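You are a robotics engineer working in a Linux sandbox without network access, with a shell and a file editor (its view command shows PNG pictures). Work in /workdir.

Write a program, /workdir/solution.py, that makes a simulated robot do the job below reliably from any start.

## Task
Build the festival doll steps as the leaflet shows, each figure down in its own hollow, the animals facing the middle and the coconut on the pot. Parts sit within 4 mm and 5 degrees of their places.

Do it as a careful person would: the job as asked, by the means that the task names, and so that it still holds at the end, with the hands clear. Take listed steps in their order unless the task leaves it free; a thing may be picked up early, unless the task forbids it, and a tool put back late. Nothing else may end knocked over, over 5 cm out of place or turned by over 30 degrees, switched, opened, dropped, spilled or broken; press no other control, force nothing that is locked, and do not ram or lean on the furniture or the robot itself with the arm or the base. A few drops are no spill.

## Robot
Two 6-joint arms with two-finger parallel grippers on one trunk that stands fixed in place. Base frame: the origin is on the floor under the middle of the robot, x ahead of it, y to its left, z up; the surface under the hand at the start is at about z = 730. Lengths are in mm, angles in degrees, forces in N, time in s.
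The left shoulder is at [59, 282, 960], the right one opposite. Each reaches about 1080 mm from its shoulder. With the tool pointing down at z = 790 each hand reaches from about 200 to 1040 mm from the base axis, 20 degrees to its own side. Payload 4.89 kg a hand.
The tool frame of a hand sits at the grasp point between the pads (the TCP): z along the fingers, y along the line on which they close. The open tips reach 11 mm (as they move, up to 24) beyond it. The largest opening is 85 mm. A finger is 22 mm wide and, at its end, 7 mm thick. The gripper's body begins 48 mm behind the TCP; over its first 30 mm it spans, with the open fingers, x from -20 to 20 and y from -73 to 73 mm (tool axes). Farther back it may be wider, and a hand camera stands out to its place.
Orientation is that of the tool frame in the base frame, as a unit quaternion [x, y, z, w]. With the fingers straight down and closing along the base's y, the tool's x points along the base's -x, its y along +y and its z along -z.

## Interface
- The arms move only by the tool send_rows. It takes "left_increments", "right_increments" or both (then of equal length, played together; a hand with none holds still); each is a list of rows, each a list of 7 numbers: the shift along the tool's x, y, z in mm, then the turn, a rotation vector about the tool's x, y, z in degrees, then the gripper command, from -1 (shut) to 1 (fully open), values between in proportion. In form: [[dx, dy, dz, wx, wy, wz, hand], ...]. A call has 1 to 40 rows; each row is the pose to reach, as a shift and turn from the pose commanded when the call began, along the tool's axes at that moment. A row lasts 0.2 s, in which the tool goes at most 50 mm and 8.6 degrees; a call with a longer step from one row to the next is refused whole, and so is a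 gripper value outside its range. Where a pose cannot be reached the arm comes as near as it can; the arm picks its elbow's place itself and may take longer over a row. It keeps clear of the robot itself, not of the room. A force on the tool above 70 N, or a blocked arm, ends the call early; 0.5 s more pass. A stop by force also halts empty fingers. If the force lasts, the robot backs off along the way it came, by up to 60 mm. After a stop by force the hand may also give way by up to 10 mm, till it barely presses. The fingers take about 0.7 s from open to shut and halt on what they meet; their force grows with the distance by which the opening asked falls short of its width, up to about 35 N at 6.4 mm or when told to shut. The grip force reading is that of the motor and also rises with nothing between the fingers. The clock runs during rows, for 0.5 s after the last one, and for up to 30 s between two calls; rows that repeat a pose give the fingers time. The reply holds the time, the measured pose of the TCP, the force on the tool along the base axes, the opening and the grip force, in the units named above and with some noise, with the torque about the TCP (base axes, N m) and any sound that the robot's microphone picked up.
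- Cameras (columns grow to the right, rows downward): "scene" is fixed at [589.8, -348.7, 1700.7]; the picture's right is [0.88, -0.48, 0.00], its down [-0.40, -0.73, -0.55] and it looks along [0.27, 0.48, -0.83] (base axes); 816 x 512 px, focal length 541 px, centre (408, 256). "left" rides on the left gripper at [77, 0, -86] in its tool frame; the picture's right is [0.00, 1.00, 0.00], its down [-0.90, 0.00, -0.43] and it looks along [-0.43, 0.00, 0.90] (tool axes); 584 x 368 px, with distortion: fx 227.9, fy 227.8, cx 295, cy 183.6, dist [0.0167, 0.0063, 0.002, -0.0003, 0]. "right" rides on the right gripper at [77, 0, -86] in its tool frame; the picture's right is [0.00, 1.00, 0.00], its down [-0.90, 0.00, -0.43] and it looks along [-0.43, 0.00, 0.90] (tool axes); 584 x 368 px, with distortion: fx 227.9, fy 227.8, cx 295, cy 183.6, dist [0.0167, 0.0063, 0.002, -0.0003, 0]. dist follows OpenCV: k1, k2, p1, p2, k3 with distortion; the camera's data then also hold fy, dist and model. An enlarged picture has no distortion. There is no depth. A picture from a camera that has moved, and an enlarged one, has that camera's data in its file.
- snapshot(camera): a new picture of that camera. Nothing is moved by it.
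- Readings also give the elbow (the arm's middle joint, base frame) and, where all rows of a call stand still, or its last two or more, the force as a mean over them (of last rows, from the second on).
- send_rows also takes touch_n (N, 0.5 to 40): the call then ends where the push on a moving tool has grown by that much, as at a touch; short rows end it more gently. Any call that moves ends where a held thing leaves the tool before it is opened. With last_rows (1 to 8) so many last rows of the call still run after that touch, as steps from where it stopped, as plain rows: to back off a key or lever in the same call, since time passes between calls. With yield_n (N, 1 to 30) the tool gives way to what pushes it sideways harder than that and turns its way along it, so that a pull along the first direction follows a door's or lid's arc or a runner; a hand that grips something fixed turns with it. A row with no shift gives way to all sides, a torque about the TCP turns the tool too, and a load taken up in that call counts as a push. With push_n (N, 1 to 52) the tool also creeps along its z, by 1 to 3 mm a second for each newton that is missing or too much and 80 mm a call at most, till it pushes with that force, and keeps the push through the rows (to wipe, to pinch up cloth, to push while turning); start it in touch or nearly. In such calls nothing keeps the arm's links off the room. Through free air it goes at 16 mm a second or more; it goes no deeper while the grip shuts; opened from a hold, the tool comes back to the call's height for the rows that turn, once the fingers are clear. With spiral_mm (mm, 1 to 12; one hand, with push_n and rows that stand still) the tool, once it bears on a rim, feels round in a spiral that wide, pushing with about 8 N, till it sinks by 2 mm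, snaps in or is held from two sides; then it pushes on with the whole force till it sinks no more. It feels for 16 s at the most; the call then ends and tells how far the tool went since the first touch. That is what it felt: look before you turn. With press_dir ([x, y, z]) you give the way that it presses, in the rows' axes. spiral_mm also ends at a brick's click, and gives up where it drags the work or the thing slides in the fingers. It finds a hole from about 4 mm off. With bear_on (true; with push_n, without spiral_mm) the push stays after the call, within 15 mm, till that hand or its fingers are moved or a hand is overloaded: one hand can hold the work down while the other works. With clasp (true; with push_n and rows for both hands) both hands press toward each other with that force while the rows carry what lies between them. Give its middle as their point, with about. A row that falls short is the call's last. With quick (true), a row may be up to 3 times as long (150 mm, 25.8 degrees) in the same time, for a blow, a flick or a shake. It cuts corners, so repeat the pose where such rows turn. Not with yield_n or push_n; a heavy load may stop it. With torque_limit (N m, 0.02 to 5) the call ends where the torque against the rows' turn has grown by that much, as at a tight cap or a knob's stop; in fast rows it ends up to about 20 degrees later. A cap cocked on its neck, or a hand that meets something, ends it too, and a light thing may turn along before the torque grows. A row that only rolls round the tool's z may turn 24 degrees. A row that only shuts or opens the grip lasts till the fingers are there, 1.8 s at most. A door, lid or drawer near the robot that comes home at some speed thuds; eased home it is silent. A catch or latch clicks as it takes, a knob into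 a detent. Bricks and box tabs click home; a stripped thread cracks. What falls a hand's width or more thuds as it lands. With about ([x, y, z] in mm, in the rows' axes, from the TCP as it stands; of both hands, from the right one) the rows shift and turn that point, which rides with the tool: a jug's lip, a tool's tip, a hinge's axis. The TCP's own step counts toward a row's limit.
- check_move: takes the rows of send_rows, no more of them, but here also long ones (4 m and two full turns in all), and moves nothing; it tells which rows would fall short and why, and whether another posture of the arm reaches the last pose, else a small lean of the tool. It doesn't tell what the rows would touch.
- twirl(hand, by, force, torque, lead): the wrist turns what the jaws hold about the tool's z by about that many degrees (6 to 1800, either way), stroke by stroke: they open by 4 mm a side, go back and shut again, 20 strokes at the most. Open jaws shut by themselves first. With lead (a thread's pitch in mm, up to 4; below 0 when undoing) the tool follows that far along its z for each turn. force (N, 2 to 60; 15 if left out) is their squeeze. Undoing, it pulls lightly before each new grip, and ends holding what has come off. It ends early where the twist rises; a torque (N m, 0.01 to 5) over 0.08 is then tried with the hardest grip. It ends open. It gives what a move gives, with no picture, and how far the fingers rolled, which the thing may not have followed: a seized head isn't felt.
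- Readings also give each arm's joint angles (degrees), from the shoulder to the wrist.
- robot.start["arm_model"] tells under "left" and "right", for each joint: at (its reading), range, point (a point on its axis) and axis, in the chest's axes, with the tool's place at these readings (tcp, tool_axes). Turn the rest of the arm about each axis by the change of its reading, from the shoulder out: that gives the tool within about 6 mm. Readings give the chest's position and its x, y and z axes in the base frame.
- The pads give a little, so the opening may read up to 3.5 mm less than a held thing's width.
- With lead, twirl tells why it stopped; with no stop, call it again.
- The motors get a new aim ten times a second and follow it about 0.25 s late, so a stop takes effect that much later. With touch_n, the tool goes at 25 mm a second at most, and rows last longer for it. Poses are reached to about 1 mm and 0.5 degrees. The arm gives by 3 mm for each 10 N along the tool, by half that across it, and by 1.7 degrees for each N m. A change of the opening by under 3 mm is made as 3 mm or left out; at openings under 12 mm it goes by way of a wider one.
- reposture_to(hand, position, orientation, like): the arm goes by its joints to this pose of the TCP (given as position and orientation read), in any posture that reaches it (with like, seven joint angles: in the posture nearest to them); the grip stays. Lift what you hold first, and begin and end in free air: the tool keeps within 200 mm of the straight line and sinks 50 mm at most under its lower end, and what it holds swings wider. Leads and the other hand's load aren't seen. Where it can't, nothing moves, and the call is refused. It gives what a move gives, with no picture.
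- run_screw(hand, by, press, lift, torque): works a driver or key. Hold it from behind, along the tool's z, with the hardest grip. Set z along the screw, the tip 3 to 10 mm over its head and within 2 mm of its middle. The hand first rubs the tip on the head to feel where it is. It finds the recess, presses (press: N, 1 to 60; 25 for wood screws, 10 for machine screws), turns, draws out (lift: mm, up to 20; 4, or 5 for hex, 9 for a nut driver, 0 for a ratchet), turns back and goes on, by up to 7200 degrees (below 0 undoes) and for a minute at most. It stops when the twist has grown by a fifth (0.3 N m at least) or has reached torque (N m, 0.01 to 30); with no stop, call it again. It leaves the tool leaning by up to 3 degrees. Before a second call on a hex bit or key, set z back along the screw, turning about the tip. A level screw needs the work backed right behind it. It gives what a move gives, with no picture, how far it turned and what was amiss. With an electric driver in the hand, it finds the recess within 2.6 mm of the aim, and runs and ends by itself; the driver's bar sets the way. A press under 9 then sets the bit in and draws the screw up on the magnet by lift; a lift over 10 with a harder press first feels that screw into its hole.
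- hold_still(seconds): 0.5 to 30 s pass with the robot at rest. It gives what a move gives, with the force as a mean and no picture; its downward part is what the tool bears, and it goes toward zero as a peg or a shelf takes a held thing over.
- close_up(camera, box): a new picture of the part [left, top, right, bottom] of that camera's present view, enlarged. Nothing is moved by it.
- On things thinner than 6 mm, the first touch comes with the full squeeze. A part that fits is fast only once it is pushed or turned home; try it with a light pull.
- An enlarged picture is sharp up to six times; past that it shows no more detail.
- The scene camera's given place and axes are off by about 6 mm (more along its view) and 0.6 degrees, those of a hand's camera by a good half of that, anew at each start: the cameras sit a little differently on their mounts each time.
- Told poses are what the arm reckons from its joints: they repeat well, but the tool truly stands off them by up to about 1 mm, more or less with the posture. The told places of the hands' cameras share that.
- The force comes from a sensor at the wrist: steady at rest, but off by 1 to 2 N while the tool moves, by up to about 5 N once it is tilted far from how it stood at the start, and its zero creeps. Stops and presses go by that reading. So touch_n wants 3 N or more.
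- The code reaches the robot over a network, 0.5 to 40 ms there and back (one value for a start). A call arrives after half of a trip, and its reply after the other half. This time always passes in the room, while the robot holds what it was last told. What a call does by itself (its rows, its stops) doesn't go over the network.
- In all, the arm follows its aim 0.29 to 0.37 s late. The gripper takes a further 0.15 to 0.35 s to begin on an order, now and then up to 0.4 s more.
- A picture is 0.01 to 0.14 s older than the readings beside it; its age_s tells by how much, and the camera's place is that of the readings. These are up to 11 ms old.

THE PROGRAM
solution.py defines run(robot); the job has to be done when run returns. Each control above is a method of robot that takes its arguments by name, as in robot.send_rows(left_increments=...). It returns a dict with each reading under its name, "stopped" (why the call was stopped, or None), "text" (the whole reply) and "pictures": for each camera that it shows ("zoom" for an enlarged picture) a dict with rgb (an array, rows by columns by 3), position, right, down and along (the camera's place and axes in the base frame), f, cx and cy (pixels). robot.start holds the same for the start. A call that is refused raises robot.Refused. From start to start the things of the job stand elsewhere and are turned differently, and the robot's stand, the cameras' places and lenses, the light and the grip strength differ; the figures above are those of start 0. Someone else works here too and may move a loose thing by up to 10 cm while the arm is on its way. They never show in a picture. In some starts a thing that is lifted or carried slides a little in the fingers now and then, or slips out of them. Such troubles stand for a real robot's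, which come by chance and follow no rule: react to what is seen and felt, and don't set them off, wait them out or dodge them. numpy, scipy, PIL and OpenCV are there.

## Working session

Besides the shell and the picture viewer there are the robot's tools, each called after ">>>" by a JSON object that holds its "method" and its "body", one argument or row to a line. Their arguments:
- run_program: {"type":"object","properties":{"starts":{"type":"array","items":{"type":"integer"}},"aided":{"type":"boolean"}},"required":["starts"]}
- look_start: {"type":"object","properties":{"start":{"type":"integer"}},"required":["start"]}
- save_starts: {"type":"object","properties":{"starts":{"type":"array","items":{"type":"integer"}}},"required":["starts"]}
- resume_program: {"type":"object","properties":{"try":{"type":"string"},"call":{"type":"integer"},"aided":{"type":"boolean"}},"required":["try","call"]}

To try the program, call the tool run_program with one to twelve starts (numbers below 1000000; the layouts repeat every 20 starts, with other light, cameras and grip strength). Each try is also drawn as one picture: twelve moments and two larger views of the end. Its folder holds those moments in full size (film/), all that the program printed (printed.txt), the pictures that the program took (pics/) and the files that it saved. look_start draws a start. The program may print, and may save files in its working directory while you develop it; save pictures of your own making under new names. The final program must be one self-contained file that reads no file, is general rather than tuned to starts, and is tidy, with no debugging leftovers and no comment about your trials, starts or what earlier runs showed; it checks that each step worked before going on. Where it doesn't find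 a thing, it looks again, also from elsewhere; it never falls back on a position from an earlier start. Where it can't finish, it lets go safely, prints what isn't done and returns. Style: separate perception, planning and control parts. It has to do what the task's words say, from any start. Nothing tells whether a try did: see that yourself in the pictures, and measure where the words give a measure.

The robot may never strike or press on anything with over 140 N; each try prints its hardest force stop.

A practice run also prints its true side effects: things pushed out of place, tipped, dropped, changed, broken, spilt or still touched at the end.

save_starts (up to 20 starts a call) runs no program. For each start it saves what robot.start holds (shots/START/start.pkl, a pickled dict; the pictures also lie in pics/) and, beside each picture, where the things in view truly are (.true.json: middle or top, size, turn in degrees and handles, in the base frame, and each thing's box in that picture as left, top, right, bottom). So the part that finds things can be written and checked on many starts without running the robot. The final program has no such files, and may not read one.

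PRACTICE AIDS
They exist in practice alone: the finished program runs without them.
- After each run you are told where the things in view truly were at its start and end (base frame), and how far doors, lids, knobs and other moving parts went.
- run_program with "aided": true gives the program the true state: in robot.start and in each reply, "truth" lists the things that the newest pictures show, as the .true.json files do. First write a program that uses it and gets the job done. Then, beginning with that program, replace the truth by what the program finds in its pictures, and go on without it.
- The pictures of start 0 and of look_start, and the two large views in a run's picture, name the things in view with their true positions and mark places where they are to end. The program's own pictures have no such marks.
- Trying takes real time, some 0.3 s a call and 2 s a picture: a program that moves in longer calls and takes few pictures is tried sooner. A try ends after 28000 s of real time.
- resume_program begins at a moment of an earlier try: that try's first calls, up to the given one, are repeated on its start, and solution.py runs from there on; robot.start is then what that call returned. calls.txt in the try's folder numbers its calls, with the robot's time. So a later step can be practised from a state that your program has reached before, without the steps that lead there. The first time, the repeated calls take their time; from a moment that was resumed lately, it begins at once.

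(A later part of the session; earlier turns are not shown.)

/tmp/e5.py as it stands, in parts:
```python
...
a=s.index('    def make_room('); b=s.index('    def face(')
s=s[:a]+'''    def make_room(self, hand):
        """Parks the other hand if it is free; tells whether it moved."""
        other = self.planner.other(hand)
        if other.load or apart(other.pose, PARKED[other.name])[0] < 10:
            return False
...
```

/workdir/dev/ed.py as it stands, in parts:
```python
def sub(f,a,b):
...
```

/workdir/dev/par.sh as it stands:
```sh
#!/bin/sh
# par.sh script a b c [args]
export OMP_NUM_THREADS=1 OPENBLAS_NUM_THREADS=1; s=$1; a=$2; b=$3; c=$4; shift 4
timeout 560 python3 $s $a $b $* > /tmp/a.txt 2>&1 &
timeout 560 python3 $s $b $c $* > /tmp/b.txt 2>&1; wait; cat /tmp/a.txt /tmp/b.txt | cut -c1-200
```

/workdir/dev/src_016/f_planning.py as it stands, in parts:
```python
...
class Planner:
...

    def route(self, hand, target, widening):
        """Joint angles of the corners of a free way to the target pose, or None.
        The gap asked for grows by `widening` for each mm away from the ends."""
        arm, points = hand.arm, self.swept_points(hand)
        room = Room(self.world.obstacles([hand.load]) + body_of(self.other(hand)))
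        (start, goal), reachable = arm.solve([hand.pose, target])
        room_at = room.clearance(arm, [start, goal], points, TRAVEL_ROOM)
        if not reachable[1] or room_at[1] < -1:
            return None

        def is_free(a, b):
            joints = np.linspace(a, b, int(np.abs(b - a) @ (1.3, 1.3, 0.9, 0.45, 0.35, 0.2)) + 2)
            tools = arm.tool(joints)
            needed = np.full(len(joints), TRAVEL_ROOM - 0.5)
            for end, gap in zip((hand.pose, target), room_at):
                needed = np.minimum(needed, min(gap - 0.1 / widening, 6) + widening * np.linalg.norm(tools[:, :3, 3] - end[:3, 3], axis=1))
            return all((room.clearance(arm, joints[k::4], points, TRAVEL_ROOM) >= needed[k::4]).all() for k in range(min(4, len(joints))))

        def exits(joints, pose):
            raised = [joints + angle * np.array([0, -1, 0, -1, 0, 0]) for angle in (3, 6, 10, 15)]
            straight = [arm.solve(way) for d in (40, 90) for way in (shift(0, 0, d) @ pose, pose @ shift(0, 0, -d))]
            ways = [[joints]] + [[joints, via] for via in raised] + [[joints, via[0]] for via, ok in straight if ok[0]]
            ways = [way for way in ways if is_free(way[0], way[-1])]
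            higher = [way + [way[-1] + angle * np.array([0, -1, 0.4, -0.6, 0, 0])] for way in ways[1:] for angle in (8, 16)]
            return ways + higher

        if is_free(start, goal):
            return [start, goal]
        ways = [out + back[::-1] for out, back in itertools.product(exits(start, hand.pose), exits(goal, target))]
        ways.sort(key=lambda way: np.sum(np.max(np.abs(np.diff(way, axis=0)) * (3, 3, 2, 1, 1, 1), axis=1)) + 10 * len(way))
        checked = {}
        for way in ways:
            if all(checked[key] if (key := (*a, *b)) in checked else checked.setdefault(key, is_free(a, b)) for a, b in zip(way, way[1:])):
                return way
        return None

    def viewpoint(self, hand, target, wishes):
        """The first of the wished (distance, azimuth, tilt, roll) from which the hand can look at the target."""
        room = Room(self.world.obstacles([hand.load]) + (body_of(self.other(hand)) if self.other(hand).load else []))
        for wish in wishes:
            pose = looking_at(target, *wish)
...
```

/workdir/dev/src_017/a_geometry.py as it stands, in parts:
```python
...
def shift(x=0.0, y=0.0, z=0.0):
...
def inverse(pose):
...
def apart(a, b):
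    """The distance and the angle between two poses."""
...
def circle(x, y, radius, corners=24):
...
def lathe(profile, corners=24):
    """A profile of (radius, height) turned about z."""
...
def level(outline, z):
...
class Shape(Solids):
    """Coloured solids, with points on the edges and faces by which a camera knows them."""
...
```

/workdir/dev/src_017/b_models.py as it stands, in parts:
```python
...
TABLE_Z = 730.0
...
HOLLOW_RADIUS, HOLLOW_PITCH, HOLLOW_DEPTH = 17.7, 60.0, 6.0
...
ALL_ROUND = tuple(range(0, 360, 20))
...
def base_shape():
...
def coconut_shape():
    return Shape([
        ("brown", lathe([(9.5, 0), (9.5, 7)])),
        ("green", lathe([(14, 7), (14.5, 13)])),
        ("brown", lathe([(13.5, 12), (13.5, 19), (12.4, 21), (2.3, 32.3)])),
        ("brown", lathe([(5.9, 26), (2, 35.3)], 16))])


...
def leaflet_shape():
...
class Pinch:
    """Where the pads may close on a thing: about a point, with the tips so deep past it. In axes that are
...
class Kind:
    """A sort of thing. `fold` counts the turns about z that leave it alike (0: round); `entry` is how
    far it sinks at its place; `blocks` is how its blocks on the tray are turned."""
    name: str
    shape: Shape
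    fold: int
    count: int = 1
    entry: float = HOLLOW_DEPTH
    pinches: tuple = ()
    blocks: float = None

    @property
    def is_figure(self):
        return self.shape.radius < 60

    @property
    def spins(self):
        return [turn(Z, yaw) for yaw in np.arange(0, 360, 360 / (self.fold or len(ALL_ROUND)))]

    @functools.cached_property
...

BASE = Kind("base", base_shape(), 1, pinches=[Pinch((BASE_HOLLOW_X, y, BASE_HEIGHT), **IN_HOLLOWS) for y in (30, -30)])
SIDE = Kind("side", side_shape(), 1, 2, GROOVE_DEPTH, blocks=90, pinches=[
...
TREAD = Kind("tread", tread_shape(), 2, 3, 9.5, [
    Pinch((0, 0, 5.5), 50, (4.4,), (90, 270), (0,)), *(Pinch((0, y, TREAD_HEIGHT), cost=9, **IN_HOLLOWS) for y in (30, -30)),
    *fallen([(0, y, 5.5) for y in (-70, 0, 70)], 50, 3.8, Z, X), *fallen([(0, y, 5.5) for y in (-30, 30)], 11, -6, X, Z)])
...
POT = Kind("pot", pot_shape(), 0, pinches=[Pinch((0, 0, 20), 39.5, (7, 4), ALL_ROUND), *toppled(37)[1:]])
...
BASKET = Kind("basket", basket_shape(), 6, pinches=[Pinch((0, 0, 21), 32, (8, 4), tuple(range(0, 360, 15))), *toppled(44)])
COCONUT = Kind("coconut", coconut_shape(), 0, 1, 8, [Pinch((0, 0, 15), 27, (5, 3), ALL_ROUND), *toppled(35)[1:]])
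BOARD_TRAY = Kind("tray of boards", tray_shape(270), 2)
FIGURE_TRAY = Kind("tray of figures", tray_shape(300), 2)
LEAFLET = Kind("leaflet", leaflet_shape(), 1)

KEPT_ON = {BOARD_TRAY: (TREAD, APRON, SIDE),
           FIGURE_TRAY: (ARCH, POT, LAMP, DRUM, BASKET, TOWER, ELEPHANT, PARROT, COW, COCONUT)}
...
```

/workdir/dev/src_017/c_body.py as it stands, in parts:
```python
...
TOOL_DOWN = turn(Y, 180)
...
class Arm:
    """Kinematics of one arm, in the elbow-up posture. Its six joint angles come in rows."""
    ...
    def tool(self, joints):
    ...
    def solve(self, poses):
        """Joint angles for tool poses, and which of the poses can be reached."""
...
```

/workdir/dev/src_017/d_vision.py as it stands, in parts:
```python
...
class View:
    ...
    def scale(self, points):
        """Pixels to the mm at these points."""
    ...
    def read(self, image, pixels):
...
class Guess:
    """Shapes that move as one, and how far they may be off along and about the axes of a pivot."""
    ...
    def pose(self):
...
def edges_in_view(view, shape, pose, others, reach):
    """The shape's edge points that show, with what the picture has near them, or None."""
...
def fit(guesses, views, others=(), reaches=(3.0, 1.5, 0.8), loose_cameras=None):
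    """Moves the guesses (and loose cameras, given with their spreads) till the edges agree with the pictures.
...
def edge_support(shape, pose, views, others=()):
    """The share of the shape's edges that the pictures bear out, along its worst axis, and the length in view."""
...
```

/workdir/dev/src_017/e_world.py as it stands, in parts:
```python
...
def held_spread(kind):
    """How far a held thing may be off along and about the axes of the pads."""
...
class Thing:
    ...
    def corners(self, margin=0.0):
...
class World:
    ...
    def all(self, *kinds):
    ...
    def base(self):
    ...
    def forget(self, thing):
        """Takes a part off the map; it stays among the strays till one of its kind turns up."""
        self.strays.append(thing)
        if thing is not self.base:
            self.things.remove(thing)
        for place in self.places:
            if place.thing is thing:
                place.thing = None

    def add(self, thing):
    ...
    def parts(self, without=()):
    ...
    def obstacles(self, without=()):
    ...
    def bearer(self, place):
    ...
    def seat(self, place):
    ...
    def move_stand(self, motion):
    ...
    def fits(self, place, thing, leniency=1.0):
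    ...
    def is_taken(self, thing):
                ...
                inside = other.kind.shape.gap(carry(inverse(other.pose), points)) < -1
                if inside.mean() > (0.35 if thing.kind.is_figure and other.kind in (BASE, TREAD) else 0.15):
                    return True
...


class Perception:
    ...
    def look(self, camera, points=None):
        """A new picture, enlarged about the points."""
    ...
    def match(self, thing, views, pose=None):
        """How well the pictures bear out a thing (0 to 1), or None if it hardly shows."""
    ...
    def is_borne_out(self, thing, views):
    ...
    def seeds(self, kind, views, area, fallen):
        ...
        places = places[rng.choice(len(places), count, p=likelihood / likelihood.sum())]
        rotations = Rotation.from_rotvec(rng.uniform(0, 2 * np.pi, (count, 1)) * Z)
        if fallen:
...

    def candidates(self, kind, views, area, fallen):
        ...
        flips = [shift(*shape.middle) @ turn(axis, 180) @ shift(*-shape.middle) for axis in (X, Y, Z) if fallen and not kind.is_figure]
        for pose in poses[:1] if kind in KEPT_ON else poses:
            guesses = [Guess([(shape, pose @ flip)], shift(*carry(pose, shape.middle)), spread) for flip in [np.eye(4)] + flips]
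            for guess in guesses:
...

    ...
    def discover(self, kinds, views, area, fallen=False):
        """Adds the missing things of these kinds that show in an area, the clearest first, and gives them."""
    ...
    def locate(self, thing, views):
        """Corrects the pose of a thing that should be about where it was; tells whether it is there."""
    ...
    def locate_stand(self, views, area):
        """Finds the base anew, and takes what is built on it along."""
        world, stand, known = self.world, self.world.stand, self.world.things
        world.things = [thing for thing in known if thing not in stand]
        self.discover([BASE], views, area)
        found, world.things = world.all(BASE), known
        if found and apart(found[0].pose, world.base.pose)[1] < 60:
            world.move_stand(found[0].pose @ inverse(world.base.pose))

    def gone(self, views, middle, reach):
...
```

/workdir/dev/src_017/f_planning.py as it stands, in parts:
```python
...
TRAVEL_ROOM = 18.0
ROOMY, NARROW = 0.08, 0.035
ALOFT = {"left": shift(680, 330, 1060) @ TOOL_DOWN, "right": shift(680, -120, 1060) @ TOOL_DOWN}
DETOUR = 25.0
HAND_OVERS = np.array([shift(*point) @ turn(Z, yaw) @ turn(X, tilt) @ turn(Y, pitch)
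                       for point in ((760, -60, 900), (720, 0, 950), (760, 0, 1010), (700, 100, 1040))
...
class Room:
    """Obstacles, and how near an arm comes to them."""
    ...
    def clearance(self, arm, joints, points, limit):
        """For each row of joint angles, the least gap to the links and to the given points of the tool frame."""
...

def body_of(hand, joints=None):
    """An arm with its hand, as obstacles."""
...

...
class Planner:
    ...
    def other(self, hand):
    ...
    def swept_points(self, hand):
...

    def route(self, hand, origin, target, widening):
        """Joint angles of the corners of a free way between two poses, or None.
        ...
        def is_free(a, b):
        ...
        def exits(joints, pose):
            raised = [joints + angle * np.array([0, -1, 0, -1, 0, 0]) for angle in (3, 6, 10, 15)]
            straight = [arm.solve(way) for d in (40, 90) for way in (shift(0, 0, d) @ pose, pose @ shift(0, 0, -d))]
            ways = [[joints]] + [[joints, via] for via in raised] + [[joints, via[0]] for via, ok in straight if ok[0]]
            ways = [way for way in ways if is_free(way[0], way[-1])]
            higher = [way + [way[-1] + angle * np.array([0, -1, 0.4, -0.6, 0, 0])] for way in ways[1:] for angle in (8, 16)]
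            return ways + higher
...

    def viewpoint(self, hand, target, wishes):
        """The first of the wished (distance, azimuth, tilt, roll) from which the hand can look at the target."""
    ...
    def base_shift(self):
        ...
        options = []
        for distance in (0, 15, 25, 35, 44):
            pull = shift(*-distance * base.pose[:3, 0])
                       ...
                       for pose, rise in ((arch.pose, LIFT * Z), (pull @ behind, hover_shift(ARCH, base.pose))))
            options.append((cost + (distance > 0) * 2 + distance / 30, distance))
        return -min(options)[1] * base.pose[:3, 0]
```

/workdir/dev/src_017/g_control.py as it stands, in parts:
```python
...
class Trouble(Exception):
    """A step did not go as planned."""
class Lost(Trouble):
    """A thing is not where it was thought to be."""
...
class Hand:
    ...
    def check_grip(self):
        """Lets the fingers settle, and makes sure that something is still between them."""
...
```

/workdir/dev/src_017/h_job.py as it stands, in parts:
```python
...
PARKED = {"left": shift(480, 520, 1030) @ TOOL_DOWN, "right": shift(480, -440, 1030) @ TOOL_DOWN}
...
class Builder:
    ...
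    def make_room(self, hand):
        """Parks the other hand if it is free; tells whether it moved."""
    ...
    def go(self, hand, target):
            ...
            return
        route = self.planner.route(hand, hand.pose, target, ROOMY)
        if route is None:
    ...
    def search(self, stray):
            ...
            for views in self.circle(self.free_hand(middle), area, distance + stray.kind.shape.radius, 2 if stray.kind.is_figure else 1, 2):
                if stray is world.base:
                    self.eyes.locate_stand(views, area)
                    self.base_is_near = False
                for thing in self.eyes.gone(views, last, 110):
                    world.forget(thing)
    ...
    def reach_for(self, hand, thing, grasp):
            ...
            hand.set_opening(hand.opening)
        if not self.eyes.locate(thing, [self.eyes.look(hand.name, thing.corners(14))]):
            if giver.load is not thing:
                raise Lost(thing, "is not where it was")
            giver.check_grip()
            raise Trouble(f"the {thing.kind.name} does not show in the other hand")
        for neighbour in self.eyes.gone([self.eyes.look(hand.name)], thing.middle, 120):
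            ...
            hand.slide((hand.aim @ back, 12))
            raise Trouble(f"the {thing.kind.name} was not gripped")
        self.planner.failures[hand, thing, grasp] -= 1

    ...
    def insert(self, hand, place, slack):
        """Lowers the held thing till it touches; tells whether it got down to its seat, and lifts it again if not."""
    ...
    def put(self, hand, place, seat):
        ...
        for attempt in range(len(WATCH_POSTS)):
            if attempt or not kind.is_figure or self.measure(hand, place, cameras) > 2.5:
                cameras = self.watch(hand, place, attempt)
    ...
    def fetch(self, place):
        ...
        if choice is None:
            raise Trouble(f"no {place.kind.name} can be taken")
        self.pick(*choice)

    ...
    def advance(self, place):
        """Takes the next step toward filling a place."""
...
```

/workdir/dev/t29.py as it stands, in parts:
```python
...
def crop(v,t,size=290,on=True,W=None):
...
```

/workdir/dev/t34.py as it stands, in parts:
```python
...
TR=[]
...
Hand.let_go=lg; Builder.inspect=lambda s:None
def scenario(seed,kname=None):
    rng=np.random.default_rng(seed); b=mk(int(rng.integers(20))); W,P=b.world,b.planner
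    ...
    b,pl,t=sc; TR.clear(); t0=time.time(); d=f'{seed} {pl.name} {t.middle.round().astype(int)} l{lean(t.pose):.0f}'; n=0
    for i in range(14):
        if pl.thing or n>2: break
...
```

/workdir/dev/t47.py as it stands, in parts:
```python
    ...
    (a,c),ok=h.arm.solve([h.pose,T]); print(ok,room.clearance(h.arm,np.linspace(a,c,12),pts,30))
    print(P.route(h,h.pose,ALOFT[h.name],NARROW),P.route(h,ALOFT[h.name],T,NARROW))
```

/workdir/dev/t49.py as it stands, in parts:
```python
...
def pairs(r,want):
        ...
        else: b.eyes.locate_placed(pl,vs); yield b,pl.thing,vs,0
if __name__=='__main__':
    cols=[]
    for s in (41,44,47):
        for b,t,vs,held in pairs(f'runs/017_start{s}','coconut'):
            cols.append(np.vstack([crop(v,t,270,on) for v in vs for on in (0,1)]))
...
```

View /workdir/view/a.png

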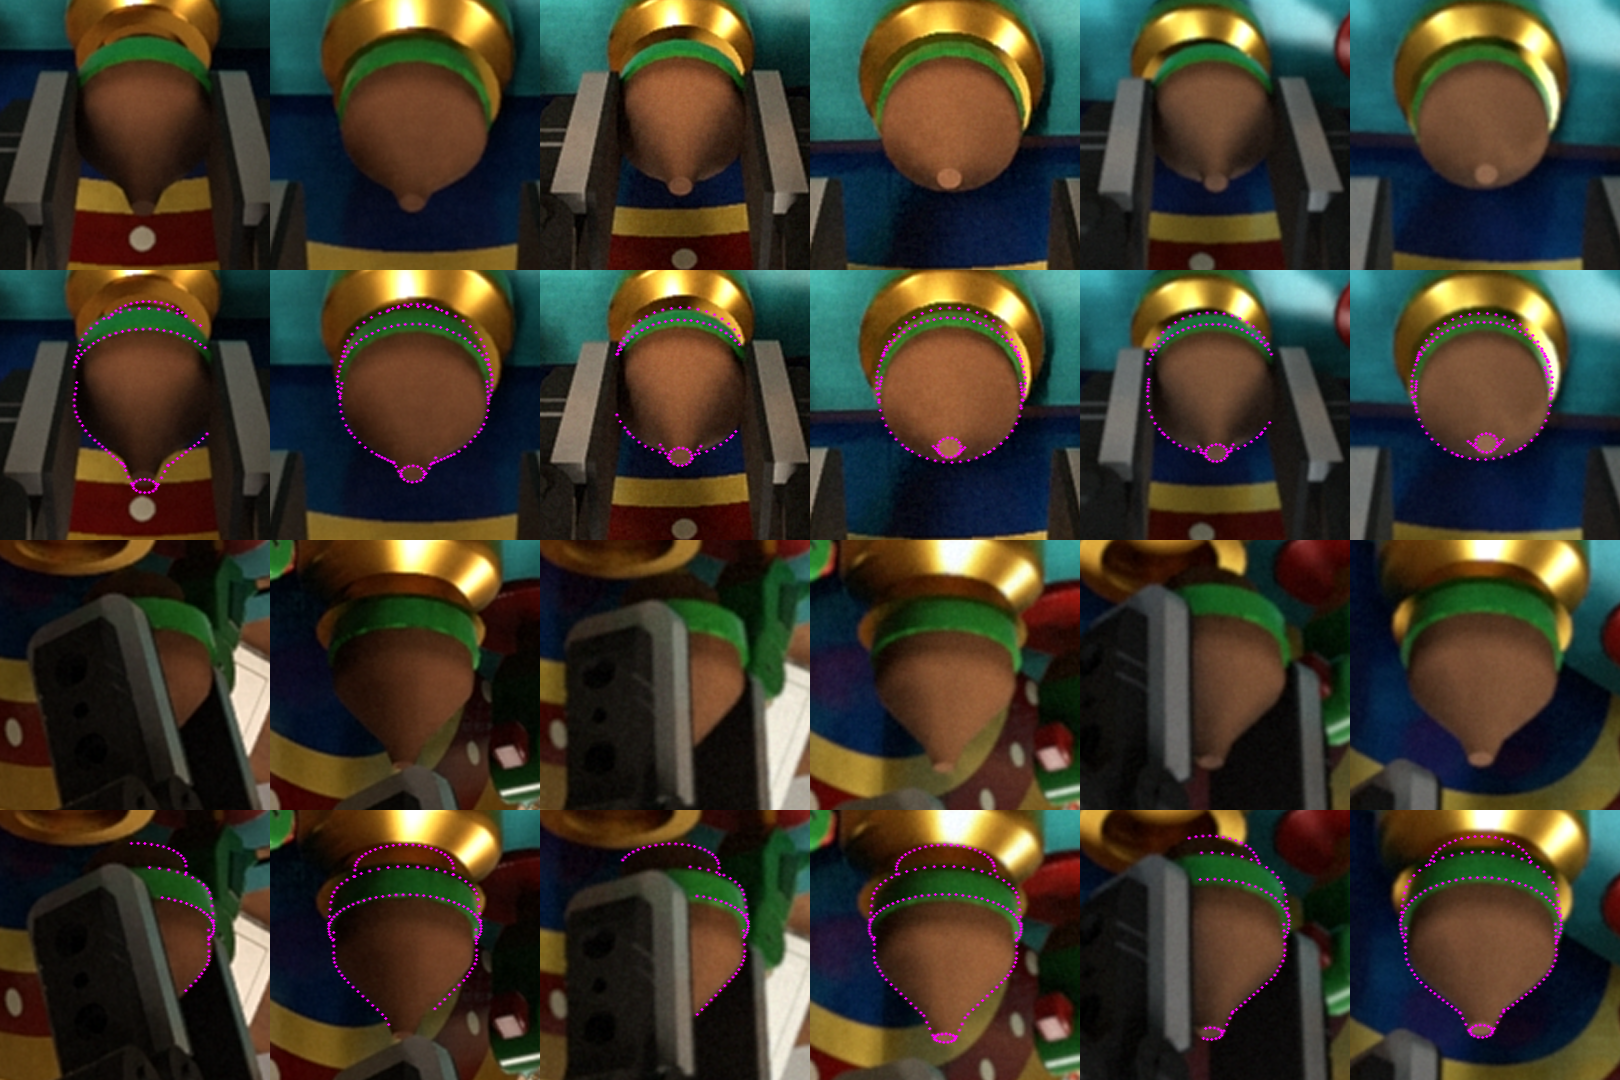

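```bash
cd /workdir && cat > dev/t50.py <<'E'
exec(open('dev/t49.py').read().split("if __name__=='__main__':\n    cols")[0])
P=dict(pr=9.5,g0=14,g1=14.3,gz0=7,gz1=13,br=13.3,bz=19,sr=12.2,sz=21,nr=3.6,nz=31,tr=2,tz=35.3)
def mk(p):
    g=type('P',(),p)
    return Shape([("brown", lathe([(g.pr, 0), (g.pr, g.gz0)])),("green", lathe([(g.g0,g.gz0),(g.g1,g.gz1)])),
        ("brown", lathe([(g.br,g.gz1-1),(g.br,g.bz),(g.sr,g.sz),(g.nr,g.nz)])),("brown", lathe([(g.nr,g.nz),(g.tr,g.tz)],16))])
items=[]
for s in (41,42,44,45,46,47):
    for b,t,vs,held in pairs(f'runs/017_start{s}','coconut'):
        items.append([vs,t.pose,b.world.parts([t])if 0 else [p for p in b.world.parts([t]) if p[0] is POT.shape]])
print(len(items))
def score(s,upd=False):
    tot=0
    for it in items:
        vs,T,o=it; g=Guess([(s,T)],T@shift(0,0,20),(3,3,3,1,1,1)); fit([g],vs,o,(2,1,.8) if upd else (1,))
        if upd: it[1]=g.pose
        for v in vs:
            e=edges_in_view(v,s,g.pose,o,1.0); tot+=np.mean(e.clarity*np.exp(-.5*(e.offsets/v.scale(e.points)/.35)**2))
    return tot/len(items)/2
print(score(COCONUT.shape,True)); score(mk(P),True); best=score(mk(P)); print(best)
for step in (.5,.3,.2):
    for k in P:
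        for sg in (1,-1):
            ok=False
            for _ in range(4):
                q=dict(P); q[k]=round(q[k]+sg*step,2)
                sc=score(mk(q))
                if sc>best+.001: best=sc; P=q; ok=True
                else: break
            if ok: break
    score(mk(P),True); best=score(mk(P)); print(round(best,3),P,flush=True)
K=Kind('e',mk(P),1); cv2.imwrite('view/a.png',np.hstack([np.vstack([crop(v,Thing(K,T),300) for v in vs]) for vs,T,o in items[:10:2]+items[1:2]]))
E
timeout 570 python3 dev/t50.py
```

```text
14
0.6030865026489354
0.5580774089408912
0.588 {'pr': 9.5, 'g0': 13.5, 'g1': 14.3, 'gz0': 7, 'gz1': 14.0, 'br': 13.3, 'bz': 19, 'sr': 12.2, 'sz': 21, 'nr': 3.6, 'nz': 31, 'tr': 2, 'tz': 35.3}
0.606 {'pr': 9.2, 'g0': 13.5, 'g1': 14.3, 'gz0': 7.3, 'gz1': 14.0, 'br': 13.3, 'bz': 19, 'sr': 12.2, 'sz': 21, 'nr': 3.6, 'nz': 31, 'tr': 2, 'tz': 35.0}
0.614 {'pr': 9.0, 'g0': 13.7, 'g1': 14.3, 'gz0': 7.5, 'gz1': 14.0, 'br': 13.3, 'bz': 19, 'sr': 12.0, 'sz': 21, 'nr': 3.6, 'nz': 31.2, 'tr': 2, 'tz': 35.0}
```

```bash
cd /workdir && cat > dev/t51.py <<'E'
exec(open('dev/t49.py').read().split("if __name__=='__main__':\n    cols")[0])
def mk(pr,g0,g1,gz0,gz1,br,bz,sr,sz,tz):
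    return Shape([("brown", lathe([(pr,0),(pr,gz0)])),("green", lathe([(g0,gz0),(g1,gz1)])),
        ("brown", lathe([(br,12),(br,bz),(sr,sz),(2.3,tz-3)])),("brown", lathe([(5.9,tz-9.3),(2,tz)],16))])
items=[]
for s in (41,42,44,45,46,47):
    L=list(pairs(f'runs/017_start{s}','coconut')); b,t,vs,_=[x for x in L if x[3]][-1]; items.append((b,t,vs,t.pose.copy()))
for p in [(9.5,14,14.5,7,13,13.5,19,12.4,21,35.3),(9,13.5,14.2,7.5,14,13.3,19,12.1,21,35),(9,13,14,7.5,14,13,19,12,21,35),(9,13,14,8,14,13,19.5,12,21.5,35),(9,12.5,14,8,14,13,20,11.8,22,35),(9,13,13.8,8,14,12.8,19,11.9,21,35)]:
    s=mk(*p); out=[]; sc=[]
    for b,t,vs,T in items:
        h=b.hands[vs[0].camera]; o=b.world.parts([t]); g=Guess([(s,T)],h.pads,(2,1,3,2.5,4,2.5)); fit([g],vs,o,(2,1,.8,.8))
        g1=Guess([(s,g.pose)],h.pads,held_spread(COCONUT)); fit([g1],vs[:1],o,(2,1.5,.8,.8,.8)); out.append((g1.pose-g.pose)[:3,3]); sc.append([edge_support(s,g.pose,[v],o)[0] for v in vs])
    print(p,np.mean(out,0),np.array(out)[:,0].round(1),np.mean(sc,0))
E
timeout 570 python3 dev/t51.py
```

```text
(9.5, 14, 14.5, 7, 13, 13.5, 19, 12.4, 21, 35.3) [ 1.43 -0.23 -2.04] [-0.3  1.4  2.   2.   2.9  0.6] [0.61 0.74]
(9, 13.5, 14.2, 7.5, 14, 13.3, 19, 12.1, 21, 35) [ 0.33 -0.13 -0.46] [ 0.8  0.3  0.1  0.6  0.9 -0.6] [0.79 0.8 ]
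(9, 13, 14, 7.5, 14, 13, 19, 12, 21, 35) [-0.29 -0.11  0.61] [ 0.3 -0.9 -0.7 -0.1  1.  -1.4] [0.74 0.75]
(9, 13, 14, 8, 14, 13, 19.5, 12, 21.5, 35) [-0.15 -0.14  0.32] [ 0.6 -0.9 -0.7  0.1  1.9 -1.9] [0.7 0.7]
(9, 12.5, 14, 8, 14, 13, 20, 11.8, 22, 35) [ 0.08 -0.04 -0.37] [-0.1  0.9 -1.8  0.5  1.1 -0.2] [0.61 0.67]
(9, 13, 13.8, 8, 14, 12.8, 19, 11.9, 21, 35) [-0.66 -0.08  0.97] [ 0.2 -1.5 -1.  -0.5  1.  -2.2] [0.7  0.66]
```

```bash
cd /workdir && for x in "46 left.side right.side" "45 left.side arch" "47 left.side arch"; do set -- $x; awk "/FILL $2/{f=1} /FILL $3/{f=0} f" runs/017_start$1/log.txt | grep -E "reach|close|measure|insert|seated|touch_n': 9|STOP" | cut -c8-170; echo; done
```

```text
c38   reach left side (902 540 826 t10 a-94) w 8 g1.1
c43    close True w7.9/8.0 [0.0, 0.3, 1.2]
c48    measure [1, 1] 0.5 0.68 held [-5.6 3.9 -17.1 2.7 0.5 -1.3] seat [-0.8 -0.4 -0.8 -0.1 0.0 0.0] off [-3.3 15.7 12.5 3.1 0.0 -1.4]
c49    slide left False {'touch_n': 9} err [-0.0 0.1 5.5 0.1 -0.3 0.1] F [0.5, 1.1, 0.6] w8.4
c49    insert True
c53    seated left side True 0.56 seat [-0.0 0.2 0.6 0.1 0.1 -0.0] off [-0.0 -0.2 -0.8 -0.2 0.0 0.1] true[-0.4  0.1  1.2]y0.0

c38   reach left side (911 552 828 t10 a-92) w 8 g1.1
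c43    close True w8.1/8.0 [-0.4, 0.3, -0.3]
c48    measure [1, 1] 0.51 0.73 held [0.1 -0.4 0.5 -0.4 0.7 0.3] seat [1.1 -0.2 -0.1 -0.2 0.2 -0.3] off [-1.3 11.1 25.5 -0.2 0.6 0.6]
c49    slide left False {'touch_n': 9} err [-0.3 -0.3 13.0 0.2 -0.4 0.1] F [-0.1, 0.6, -0.7] w8.1
c50    insert False
c53    measure [1, 1] 0.45 0.69 held [2.3 0.9 1.2 0.2 -2.4 -0.1] seat [1.3 0.1 -0.4 -0.1 -0.0 -0.3] off [0.9 11.4 27.3 0.5 -2.3 0.3]
c54    slide left False {'touch_n': 9} err [0.5 0.6 16.8 0.1 -0.3 -0.0] F [0.2, 0.7, -0.4] w8.1
c55    insert False
c58    measure [1, 1] 0.5 0.75 held [1.5 -0.5 0.4 0.2 -1.5 0.2] seat [0.6 0.1 0.1 0.0 0.0 -0.0] off [0.8 10.3 25.6 0.2 -1.8 0.2]
c59    slide left False {'touch_n': 9} err [-0.4 -0.0 6.4 -0.0 -0.7 0.2] F [-1.1, 0.6, 2.2] w8.1
c59    insert True
c63    seated left side True 0.56 seat [0.5 -0.0 0.3 0.2 -0.1 -0.1] off [0.6 0.6 -0.4 0.4 -0.4 0.5] true[-0.6 -0.4 -0.2]y1.0
c63   reach left side (949 545 818 t0 a-75) w 8 g0.0
c68    close True w8.1/8.0 [-0.7, 0.1, 0.2]
c73    measure [1, 1] 0.55 0.71 held [1.6 -0.5 1.7 0.1 -1.1 0.4] seat [-0.1 -0.1 -0.5 0.2 0.0 0.1] off [1.9 10.7 26.8 -0.1 -1.2 0.3]
c74    slide left False {'touch_n': 9} err [-0.3 0.1 15.2 -0.0 -0.3 0.1] F [0.0, 0.2, -0.4] w8.1
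c75    insert False
c78    measure [1, 1] 0.6 0.6 held [1.0 -0.5 -10.2 -0.4 0.3 -0.3] seat [0.5 1.0 0.1 0.0 0.0 0.1] off [0.6 9.3 14.4 -0.4 0.4 -0.3]
c79    slide left False {'touch_n': 9} err [0.1 -0.3 4.8 -0.0 -0.2 0.1] F [-0.9, 0.4, 1.4] w8.1
c79    insert True
c83    seated right side True 0.59 seat [0.1 0.1 0.1 -0.0 -0.1 -0.0] off [0.0 0.4 -1.0 0.0 0.0 0.2] true[-1.4 -0.5  0.5]y1.0

c38   reach left side (913 562 829 t10 a-89) w 8 g1.1
c43    close True w8.1/8.0 [-2.4, 0.1, 0.5]
c48    measure [1, 1] 0.41 0.59 held [0.5 -1.2 1.6 -0.3 -0.5 -0.5] seat [0.3 1.6 0.2 -0.3 0.1 0.0] off [0.7 7.9 26.5 -0.2 -0.4 -0.6]
c49    slide left False {'touch_n': 9} err [-0.7 -0.0 16.9 -0.1 -0.4 0.1] F [0.2, 0.1, -1.0] w8.1
c50    insert False
c53    measure [1, 1] 0.42 0.61 held [0.0 0.5 -0.8 0.1 0.3 0.2] seat [0.0 0.1 -0.1 0.1 -0.0 -0.0] off [0.8 11.6 25.2 0.1 0.3 0.3]
c54    slide left False {'touch_n': 9} err [0.2 0.3 6.3 -0.0 -0.2 0.3] F [0.6, 0.3, 0.2] w8.1
c54    insert True
c58    seated left side True 0.36 seat [0.0 0.3 0.2 0.0 0.1 0.0] off [0.9 0.6 -0.3 0.5 -0.7 0.5] true[-0.2 -1.1 -1.1]y-2.0
c58   reach left side (945 483 855 t0 a-148) w 8 g1.0
c63    close True w8.1/8.0 [0.2, 0.8, -0.8]
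c68    measure [1, 1] 0.53 0.6 held [2.2 1.4 1.2 0.5 -1.1 -0.0] seat [-0.2 -0.5 -1.0 0.1 0.0 0.1] off [2.8 12.8 27.0 0.3 -1.0 -0.2]
c69    slide left False {'touch_n': 9} err [-0.2 0.4 21.1 -0.1 0.1 0.0] F [1.3, 0.0, 0.2] w8.1
c70    insert False
c73    measure [1, 1] 0.41 0.49 held [-1.5 -1.3 0.4 -0.4 0.9 -0.1] seat [0.3 0.0 0.0 0.0 -0.0 0.0] off [-1.4 9.6 25.0 -0.6 0.9 -0.1]
c74    slide left False {'touch_n': 9} err [-0.4 0.4 7.3 -0.1 -0.1 -0.2] F [0.7, 0.3, -0.6] w8.1
c74    insert True
c78    seated right side True 0.4 seat [-0.2 -0.2 0.2 -0.1 0.1 0.0] off [0.3 -0.1 -0.3 0.0 -0.3 0.1] true[-1.2 -0.2 -1. ]y-2.0
```

```bash
cd /workdir && cat dev/ed.py && python3 - <<'E'
exec(open('dev/ed.py').read())
sub('b','''        ("brown", lathe([(9.5, 0), (9.5, 7)])),
        ("green", lathe([(14, 7), (14.5, 13)])),
        ("brown", lathe([(13.5, 12), (13.5, 19), (12.4, 21), (2.3, 32.3)])),
        ("brown", lathe([(5.9, 26), (2, 35.3)], 16))])''','''        ("brown", lathe([(9, 0), (9, 7.5)])),
        ("green", lathe([(13.5, 7.5), (14.2, 14)])),
        ("brown", lathe([(13.3, 12), (13.3, 19), (12.1, 21), (2.3, 32)])),
        ("brown", lathe([(5.9, 25.7), (2, 35)], 16))])''')
sub('b','Pinch((0, 0, 15), 27, (5, 3), ALL_ROUND)','Pinch((0, 0, 15), 26.6, (5, 3), ALL_ROUND)')
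sub('b','''    far it sinks at its place; `blocks` is how its blocks on the tray are turned."""''','''    far it sinks at its place; `blocks` is how its blocks on the tray are turned; `swivel` is how far
    it may be turned from facing the robot."""''')
sub('b','''    blocks: float = None
''','''    blocks: float = None
    swivel: float = 180.0
''')
sub('b','Kind("leaflet", leaflet_shape(), 1)','Kind("leaflet", leaflet_shape(), 1, swivel=60)')
sub('e','Rotation.from_rotvec(rng.uniform(0, 2 * np.pi, (count, 1)) * Z)','Rotation.from_rotvec(rng.uniform(-kind.swivel, kind.swivel, (count, 1)) * Z, degrees=True)')
sub('e','(0.35 if thing.kind.is_figure and other.kind in (BASE, TREAD) else 0.15)','(0.35 if other.kind in (BASE, TREAD, POT) and other.kind is not thing.kind else 0.15)')
sub('e','''        for pose in poses[:1] if kind in KEPT_ON else poses:
''','''        seats = [self.world.seat(place) for place in self.world.vacant(kind) if fallen]
        for pose in poses[:1] if kind in KEPT_ON else [*poses, *seats]:
''')
sub('e','''        for place in self.places:
            if place.kind is thing.kind and not place.thing and self.fits(place, thing):
                place.thing = thing
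''','''        for place in self.vacant(thing.kind):
            if self.fits(place, thing):
                place.thing = thing

    def vacant(self, kind):
        return [place for place in self.places if place.kind is kind and not place.thing and self.bearer(place)]
''')
sub('e','''        world.things = [thing for thing in known if thing not in stand]
        self.discover([BASE], views, area)
        found, world.things = world.all(BASE), known
        if found and apart(found[0].pose, world.base.pose)[1] < 60:
            world.move_stand(found[0].pose @ inverse(world.base.pose))
''','''        before = self.match(world.base, views) or 0
        world.things = [thing for thing in known if thing not in stand]
        found = self.discover([BASE], views, (np.r_[area[0][:2], TABLE_Z], *area[1:]))
        world.things = known
        for motion in [base.pose @ inverse(world.base.pose) for base in found]:
            world.move_stand(motion)
            if (self.match(world.base, views) or 0) < before:
                world.move_stand(inverse(motion))
''')
sub('b','BASE = Kind("base", base_shape(), 1, pinches','BASE = Kind("base", base_shape(), 1, swivel=90, pinches')
sub('f','''            straight = [arm.solve(way) for d in (40, 90) for way in (shift(0, 0, d) @ pose, pose @ shift(0, 0, -d))]
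            ways = [[joints]] + [[joints, via] for via in raised] + [[joints, via[0]] for via, ok in straight if ok[0]]
            ways = [way for way in ways if is_free(way[0], way[-1])]
''','''            straight, fine = arm.solve([way for d in (40, 90) for way in (shift(0, 0, d) @ pose, pose @ shift(0, 0, -d))])
            ways = [[joints, via] for via in [*raised, *straight[fine]] if is_free(joints, via)]
            if len(ways) < 4:
                aside, fine = arm.solve([shift(*step) @ pose for step in SIDESTEPS])
                aside = aside[np.argsort(-room.clearance(arm, aside, points, 40) * fine)[:6]]
                ways += [[joints, via] for via in aside if is_free(joints, via)][:3]
            ways.insert(0, [joints])
''')
sub('f','DETOUR = 25.0\n','SIDESTEPS = np.vstack([level(circle(0, 0, 45, 12), z) for z in (5, 45)])\nDETOUR = 25.0\n')
sub('h','''                if stray is world.base:
                    self.eyes.locate_stand(views, area)
                    self.base_is_near = False
''','''                if stray is world.base or not self.eyes.is_borne_out(world.base, views):
                    self.eyes.locate_stand(views, area)
                    self.base_is_near = False
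''')
sub('h','''        if not self.eyes.locate(thing, [self.eyes.look(hand.name, thing.corners(14))]):
            if giver.load is not thing:
                raise Lost(thing, "is not where it was")
            giver.check_grip()
''','''        expected, shows = thing.middle, self.eyes.locate(thing, [self.eyes.look(hand.name, thing.corners(14))])
        if giver.load is not thing and (not shows or np.linalg.norm(thing.middle - expected) > 8):
            raise Lost(thing, "is not where it was")
        if not shows:
            giver.check_grip()
''')
sub('h','''            raise Trouble(f"the {thing.kind.name} was not gripped")
''','''            raise Trouble(f"the {thing.kind.name} was not handed over") if giver.load is thing else Lost(thing, "was not gripped")
''')
sub('h','if attempt or not kind.is_figure or self.measure','if attempt or kind.entry > HOLLOW_DEPTH or self.measure')
sub('h','''            raise Trouble(f"no {place.kind.name} can be taken")
''','''            raise Lost(things[0], "cannot be taken as it seems to lie") if things else Trouble(f"no {place.kind.name} is left")
''')
E
python3 dev/t47.py 017_start43 73
```

```text
def sub(f,a,b):
    import glob
    f=glob.glob(f'src/{f}*')[0]; s=open(f).read(); assert s.count(a)==1,(f,a,s.count(a)); open(f,'w').write(s.replace(a,b))
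top tread ['l:tret13/g11', 'HO', 'r:tret45/g10', 'HO', 'l:tret45/g9', 'PUTt0']
```

```bash
cd /workdir && python3 - <<'E'
exec(open('dev/ed.py').read())
sub('f','for distance in (0, 15, 25, 35, 44):','for distance in (0, 15, 25, 35, 44, 70, 95, 120, 145):')
sub('f','cost + (distance > 0) * 2 + distance / 30','cost + 2 * (distance > 0) + 15 * (distance > 50) + distance / 30')
E
sed -i 's/^    for i in range(14):/    Builder.search=lambda s,t:s.world.add(t)\n    for i in range(14):/' dev/t34.py; dev/par.sh dev/t34.py 0 14 28 tread
```

```text
ok   0 middle tread [724 491 744] l180 l:tret0/g11 HO r:tret60/g10 HO l:tret0/g10 PUTt0 17s
ok   1 middle tread [794 274 815] l90 l:tret0/g10 HO r:tret45/g10 HO l:tret0/g10 PUTt0 15s
ok   2 low tread [678 515 744] l0 l:tret0/g0 PUTt0 1s
ok   3 low tread [680 498 744] l180 l:tret0/g11 HO r:tret73/g10 PUTt15 UNREACH 3s
ok   4 top tread [755 402 763] l90 l:tret0/g10 HO r:tret90/g10 HO l:tret45/g9 PUTt0 9s
ok   5 top tread [750 481 763] l90 l:tret0/g10 HO r:tret90/g10 HO l:tret45/g9 PUTt0 10s
FAIL 6 middle tread [738 476 763] l90 l:tret0/g10 HO r:tret0/g10 HO !right arm has no free way HO !right arm has no free way HO !right arm has no free way 149s
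ok   7 middle tread [796 348 755] l90 l:tret15/g10 HO r:tret45/g10 HO l:tret0/g10 PUTt0 9s
ok   8 low tread [714 484 763] l90 l:tret0/g10 HO r:tret45/g10 HO l:tret0/g10 PUTt0 13s
ok   9 top tread [843 256 855] l90 l:tret0/g10 HO r:tret90/g10 HO l:tret45/g9 PUTt0 10s
ok   10 top tread [813 413 763] l90 l:tret0/g10 HO r:tret90/g10 HO l:tret45/g9 PUTt0 10s
ok   11 low tread [684 503 744] l180 l:tret0/g11 HO r:tret60/g10 HO l:tret0/g10 PUTt0 16s
ok   12 low tread [665 489 763] l90 l:tret15/g11 HO r:tret47/g11 PUTt15 UNREACH 9s
ok   13 top tread [780 545 763] l90 l:tret0/g10 HO r:tret90/g10 HO l:tret45/g9 PUTt0 10s
ok   14 top tread [799 499 744] l0 l:tret0/g9 PUTt0 2s
ok   15 top tread [775 464 744] l180 l:tret0/g11 HO r:tret45/g10 HO l:tret45/g9 PUTt0 18s
<string>:17: RuntimeWarning: invalid value encountered in arccos
FAIL 16 middle tread [687 507 763] l90 l:tret0/g10 HO r:tretnan/g10 HO !right arm has no free way HO !right arm has no free way HO !right arm has no free way 151s
ok   17 top tread [845 384 763] l90 l:tret0/g10 HO r:tret90/g10 HO l:tret90/g9 PUTt0 13s
FAIL 18 middle tread [744 236 754] l180 l:elet0/g0 SD0 l:elet0/g0 SD0 l:part0/g0 SD0 l:bast10/g0 SD0 l:bast0/g0 SD0 l:bast0/g0 SD0 l:bast0/g0 SD0 25s
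FAIL 19 middle tread [658 539 763] l90 l:tret0/g10 HO r:tret0/g10 HO !right arm has no free way HO !right arm has no free way HO !right arm has no free way 146s
ok   20 low tread [760 218 773] l90 r:tret15/g10 HO l:tret47/g10 PUTt15 7s
ok   21 top tread [860 418 763] l90 l:tret0/g10 HO r:tret90/g10 HO l:tret45/g9 PUTt0 9s
ok   22 middle tread [716 521 744] l180 l:tret0/g11 HO r:tret60/g10 HO l:tret0/g10 PUTt0 17s
ok   23 top tread [794 528 744] l180 l:tret0/g11 HO r:tret45/g10 HO l:tret45/g9 PUTt0 19s
ok   24 low tread [710 390 736] l180 l:tret15/g11 HO r:tret60/g10 PUTt15 6s
ok   25 low tread [661 520 744] l180 l:tret0/g11 HO r:tret60/g10 HO l:tret0/g10 PUTt0 16s
ok   26 middle tread [706 473 744] l180 l:tret0/g11 HO r:tret60/g10 HO l:tret0/g10 PUTt0 17s
ok   27 top tread [706 526 744] l180 l:tret0/g11 HO r:tret45/g10 HO l:tret45/g9 PUTt0 20s
```

```bash
cd /workdir && cat > dev/t52.py <<'E'
exec(open('dev/t34.py').read().split("if __name__=='__main__'")[0])
b,pl,t=scenario(int(sys.argv[1]),sys.argv[2]); W,P=b.world,b.planner
_go=Builder.go
def go(s,h,T):
    o=P.other(h)
    if h.load and P.route(h,h.pose,T,ROOMY) is None:
        s.make_room(h); room=Room(W.obstacles([h.load])+body_of(o)); pts=P.swept_points(h)
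        (a,c),ok=h.arm.solve([h.pose,T]); print(h.name,a.round(),c.round(),ok,o.pose[:3,3].round(),room.clearance(h.arm,np.linspace(a,c,12),pts,30)); print(h.joints.round())
        t0=time.time(); print(P.route(h,h.pose,ALOFT[h.name],NARROW),P.route(h,ALOFT[h.name],T,NARROW),time.time()-t0)
    _go(s,h,T)
Builder.go=go
try:
    for i in range(6):
        if not pl.thing: b.advance(pl)
except Trouble as e: print(e)
print(TR)
E
python3 dev/t52.py 6 tread
```

```text
right [ 22.  50.  51. 101.  90. 112.] [ 14.  36.  75. 111.  90. -46.] [ True  True] [694. -90. 900.] [17.24 27.54 24.43 18.48 11.21  8.39  3.78  3.89  4.11 -0.63 -3.11 -3.17]
[ 22.  50.  51. 101.  90. 112.]
[array([ 22.17,  49.97,  50.95, 100.92,  90.  , 112.17]), array([14.6 , 25.88, 70.03, 95.91, 90.  , 14.6 ])] None 0.07587814331054688
the right arm has no free way
['l:tret0/g10', 'HO', 'r:tret0/g10', 'HO']
```

```bash
cd /workdir && cat >> dev/t52.py <<'E'
h=b.hands['left']; o=P.other(h); room=Room(W.obstacles()+body_of(o)); pts=P.swept_points(h); print(h.pose.round(2),h.joints.round(),o.pose.round(2),t.pose.round(2))
for T in (PARKED['left'],ALOFT['left']):
    (a,c),ok=h.arm.solve([h.pose,T]); print(c.round(),room.clearance(h.arm,np.linspace(a,c,16),pts,30))
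for d in (20,40,90): q,ok=h.arm.solve(h.pose@shift(0,0,-d)); print(q.round(),ok,room.clearance(h.arm,q,pts,30))
for d in (20,40,90): q,ok=h.arm.solve(shift(0,0,d)@h.pose); print(q.round(),ok,room.clearance(h.arm,q,pts,30))
for d in (3,6,10,15): q=a+d*np.array([0,-1,0,-1,0,0]); print(room.clearance(h.arm,[q],pts,30))
E
python3 dev/t52.py 6 tread | tail -n 26
```

```text
[ 22.  50.  51. 101.  90. 112.]
[array([ 22.17,  49.97,  50.95, 100.92,  90.  , 112.17]), array([14.6 , 25.88, 70.03, 95.91, 90.  , 14.6 ])] None 0.04361844062805176
the right arm has no free way
['l:tret0/g10', 'HO', 'r:tret0/g10', 'HO']
[[  0.   -0.    1.  693.8]
 [  1.    0.    0.  -90. ]
 [ -0.    1.    0.  900. ]
 [  0.    0.    0.    1. ]] [ 40.  69.  75. 233. 130. -90.] [[ -0.     1.     0.   760.  ]
 [  1.     0.    -0.    10.  ]
 [ -0.     0.    -1.   917.06]
 [  0.     0.     0.     1.  ]] [[  1.   -0.   -0.  760. ]
 [  0.    1.    0.  -60. ]
 [  0.   -0.    1.  894.5]
 [  0.    0.    0.    1. ]]
[-31.  -9. 115. 106.  90. -31.] [ 17.24  -5.43 -29.85 -27.03 -14.72  -3.38  20.53  30.    30.    30.    30.    30.    30.    30.    30.    30.  ]
[-4. 17. 82. 99. 90. -4.] [ 17.24  -3.91  -4.41 -17.75 -34.36 -30.12 -34.13 -30.54  -8.68  -7.19  13.42  30.    30.    30.    30.    30.  ]
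[[ 42.  68.  78. 235. 132. -90.]] [ True] [22.]
[[ 43.  67.  80. 237. 133. -90.]] [ True] [22.]
[[ 46.  65.  86. 241. 136. -90.]] [ True] [30.]
[[ 40.  66.  76. 232. 130. -90.]] [ True] [17.24]
[[ 40.  64.  77. 231. 130. -90.]] [ True] [17.24]
[[ 40.  59.  79. 228. 130. -90.]] [ True] [30.]
[11.53]
[30.]
[30.]
[-1.64]
```

```bash
cd /workdir && python3 - <<'E'
exec(open('dev/ed.py').read())
s=open('src/f_planning.py').read()
a=s.index('    def route(self'); b=s.index('    def viewpoint(')
s=s[:a]+'''    def route(self, hand, target, widening):
        """Joint angles of the corners of a free way to a pose, or None.
        The gap asked for grows by `widening` for each mm away from the ends."""
        arm, points = hand.arm, self.swept_points(hand)
        room = Room(self.world.obstacles([hand.load]) + body_of(self.other(hand)))
        (start, goal), reachable = arm.solve([hand.pose, target])
        room_at = room.clearance(arm, [start, goal], points, TRAVEL_ROOM)
        if not reachable[1] or room_at[1] < -1:
            return None

        def is_free(a, b):
            joints = np.linspace(a, b, int(np.abs(b - a) @ SWEEP) + 2)
            tools = arm.tool(joints)
            needed = np.full(len(joints), TRAVEL_ROOM - 0.5)
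            for end, gap in zip((hand.pose, target), room_at):
                needed = np.minimum(needed, min(gap - 0.1 / widening, 6) + widening * np.linalg.norm(tools[:, :3, 3] - end[:3, 3], axis=1))
            return all((room.clearance(arm, joints[k::4], points, TRAVEL_ROOM) >= needed[k::4]).all() for k in range(min(4, len(joints))))

        def exits(joints, pose):
            raised = joints + np.outer((3, 6, 10, 15), (0, -1, 0, -1, 0, 0))
            straight, fine = arm.solve([way for d in (40, 90) for way in (shift(0, 0, d) @ pose, pose @ shift(0, 0, -d))])
            ways = [[joints, via] for via in [*raised, *straight[fine]] if is_free(joints, via)]
            higher = [way + [via] for way in ways for via in way[-1] + np.outer((8, 16), (0, -1, 0.4, -0.6, 0, 0)) if is_free(way[-1], via)]
            return [[joints]] + ways + higher

        def effort(way):
            return np.max(np.abs(np.diff(way, axis=0)) * (3, 3, 2, 1, 1, 1), axis=1).sum() + 10 * len(way)

        if is_free(start, goal):
            return [start, goal]
        outs, backs = exits(start, hand.pose), exits(goal, target)
        for out, back in sorted(itertools.product(outs, backs), key=lambda pair: effort(pair[0] + pair[1][::-1])):
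            if is_free(out[-1], back[-1]):
                return out + back[::-1]
        return join_ways(outs, backs, is_free) if widening < ROOMY else None

    def any_route(self, hand, target):
        return self.route(hand, target, ROOMY) or self.route(hand, target, NARROW)

'''+s[b:]
open('src/f_planning.py','w').write(s)
sub('f','''ALOFT = {"left": shift(680, 330, 1060) @ TOOL_DOWN, "right": shift(680, -120, 1060) @ TOOL_DOWN}
SIDESTEPS = np.vstack([level(circle(0, 0, 45, 12), z) for z in (5, 45)])
''','''SWEEP = np.array([1.3, 1.3, 0.9, 0.45, 0.35, 0.2])  # cm that the hand sweeps for a degree of each joint
FOLDED = np.array([-20, -5, 112, 105, 90, 0])
''')
sub('f','''def body_of(''','''def join_ways(outs, backs, is_free):
    """Grows ways from both ends, mostly toward a folded arm, till two of them can be joined."""
    rng = np.random.default_rng(0)
    for order in (1, -1) * 500:
        ways, others = (outs, backs)[::order]
        way = ways[rng.integers(len(ways))]
        via = way[-1] + (FOLDED - way[-1]) * np.maximum(rng.uniform(-1, 1, 6), 0) * rng.integers(2) + rng.normal(0, 3, 6)
        if (via > Arm.LOWEST).all() and (via < Arm.HIGHEST).all() and is_free(way[-1], via):
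            ways.append(way + [via])
            other = min(others, key=lambda other: np.abs(other[-1] - via) @ SWEEP)
            if is_free(via, other[-1]):
                return (ways[-1] + other[::-1])[::order]
    return None


def body_of(''')
sub('h','self.planner.route(hand, hand.pose, target, ROOMY)','self.planner.route(hand, target, ROOMY)')
s=open('dev/t47.py').read(); s=s.replace("    print(P.route(h,h.pose,ALOFT[h.name],NARROW),P.route(h,ALOFT[h.name],T,NARROW))\n","")
s=s.replace("n=0\nfor","_j=join_ways\ndef join_ways(*a):\n    t=time.time(); r=_j(*a); print('JOIN',r and np.round(r),time.time()-t); return r\nn=0\nfor"); open('dev/t47.py','w').write(s)
s=open('dev/t34.py').read(); s=s.replace("def scenario(","_j=join_ways\ndef join_ways(*a):\n    t=time.time(); r=_j(*a); TR.append(f'J{r and len(r)}/{time.time()-t:.0f}s'); return r\ndef scenario("); open('dev/t34.py','w').write(s)
E
python3 dev/t47.py 017_start43 73; for s in 6 16 19; do python3 dev/t34.py $s $((s+1)) tread 2>&1 | tail -n 1; done
```

```text
ok   6 middle tread [738 476 763] l90 l:tret0/g10 HO r:tret0/g10 HO J5/1s l:tret0/g10 PUTt0 44s
ok   16 middle tread [687 507 763] l90 l:tret0/g10 HO r:tretnan/g10 HO J5/0s l:tretnan/g10 PUTtnan 45s
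ok   19 middle tread [658 539 763] l90 l:tret0/g10 HO r:tret0/g10 HO J5/0s l:tret0/g10 PUTt0 42sTraceback (most recent call last):
  File "/workdir/dev/t47.py", line 18, in <module>
    try: b.advance(pl)
         ~~~~~~~~~^^^^
  File "src/h_job.py", line 304, in advance
    self.deliver(hand, place)
    ~~~~~~~~~~~~^^^^^^^^^^^^^
  File "src/h_job.py", line 293, in deliver
    return self.hand_over(hand, pose, grasp) if grasp else self.set_down(hand, pose)
           ~~~~~~~~~~~~~~^^^^^^^^^^^^^^^^^^^
  File "<string>", line 16, in w
  File "src/h_job.py", line 190, in hand_over
    self.bring(giver, pose)
    ~~~~~~~~~~^^^^^^^^^^^^^
  File "src/h_job.py", line 185, in bring
    self.go(hand, pose @ hand.grasp.pose)
    ~~~~~~~^^^^^^^^^^^^^^^^^^^^^^^^^^^^^^
  File "/workdir/dev/t47.py", line 8, in go
    try: _go(s,h,T)
         ~~~^^^^^^^
  File "src/h_job.py", line 42, in go
    route = self.planner.any_route(hand, target)
  File "src/f_planning.py", line 177, in any_route
    return self.route(hand, target, ROOMY) or self.route(hand, target, NARROW)
                                              ~~~~~~~~~~^^^^^^^^^^^^^^^^^^^^^^
  File "src/f_planning.py", line 174, in route
    return join_ways(outs, backs, is_free) if widening < ROOMY else None
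           ~~~~~~~~~^^^^^^^^^^^^^^^^^^^^^^
  File "/workdir/dev/t47.py", line 14, in join_ways
    t=time.time(); r=_j(*a); print('JOIN',r and np.round(r),time.time()-t); return r
                     ~~^^^^
  File "<string>", line 27, in join_ways
  File "<string>", line 27, in join_ways
  File "<string>", line 27, in join_ways
  [Previous line repeated 986 more times]
RecursionError: maximum recursion depth exceeded
```

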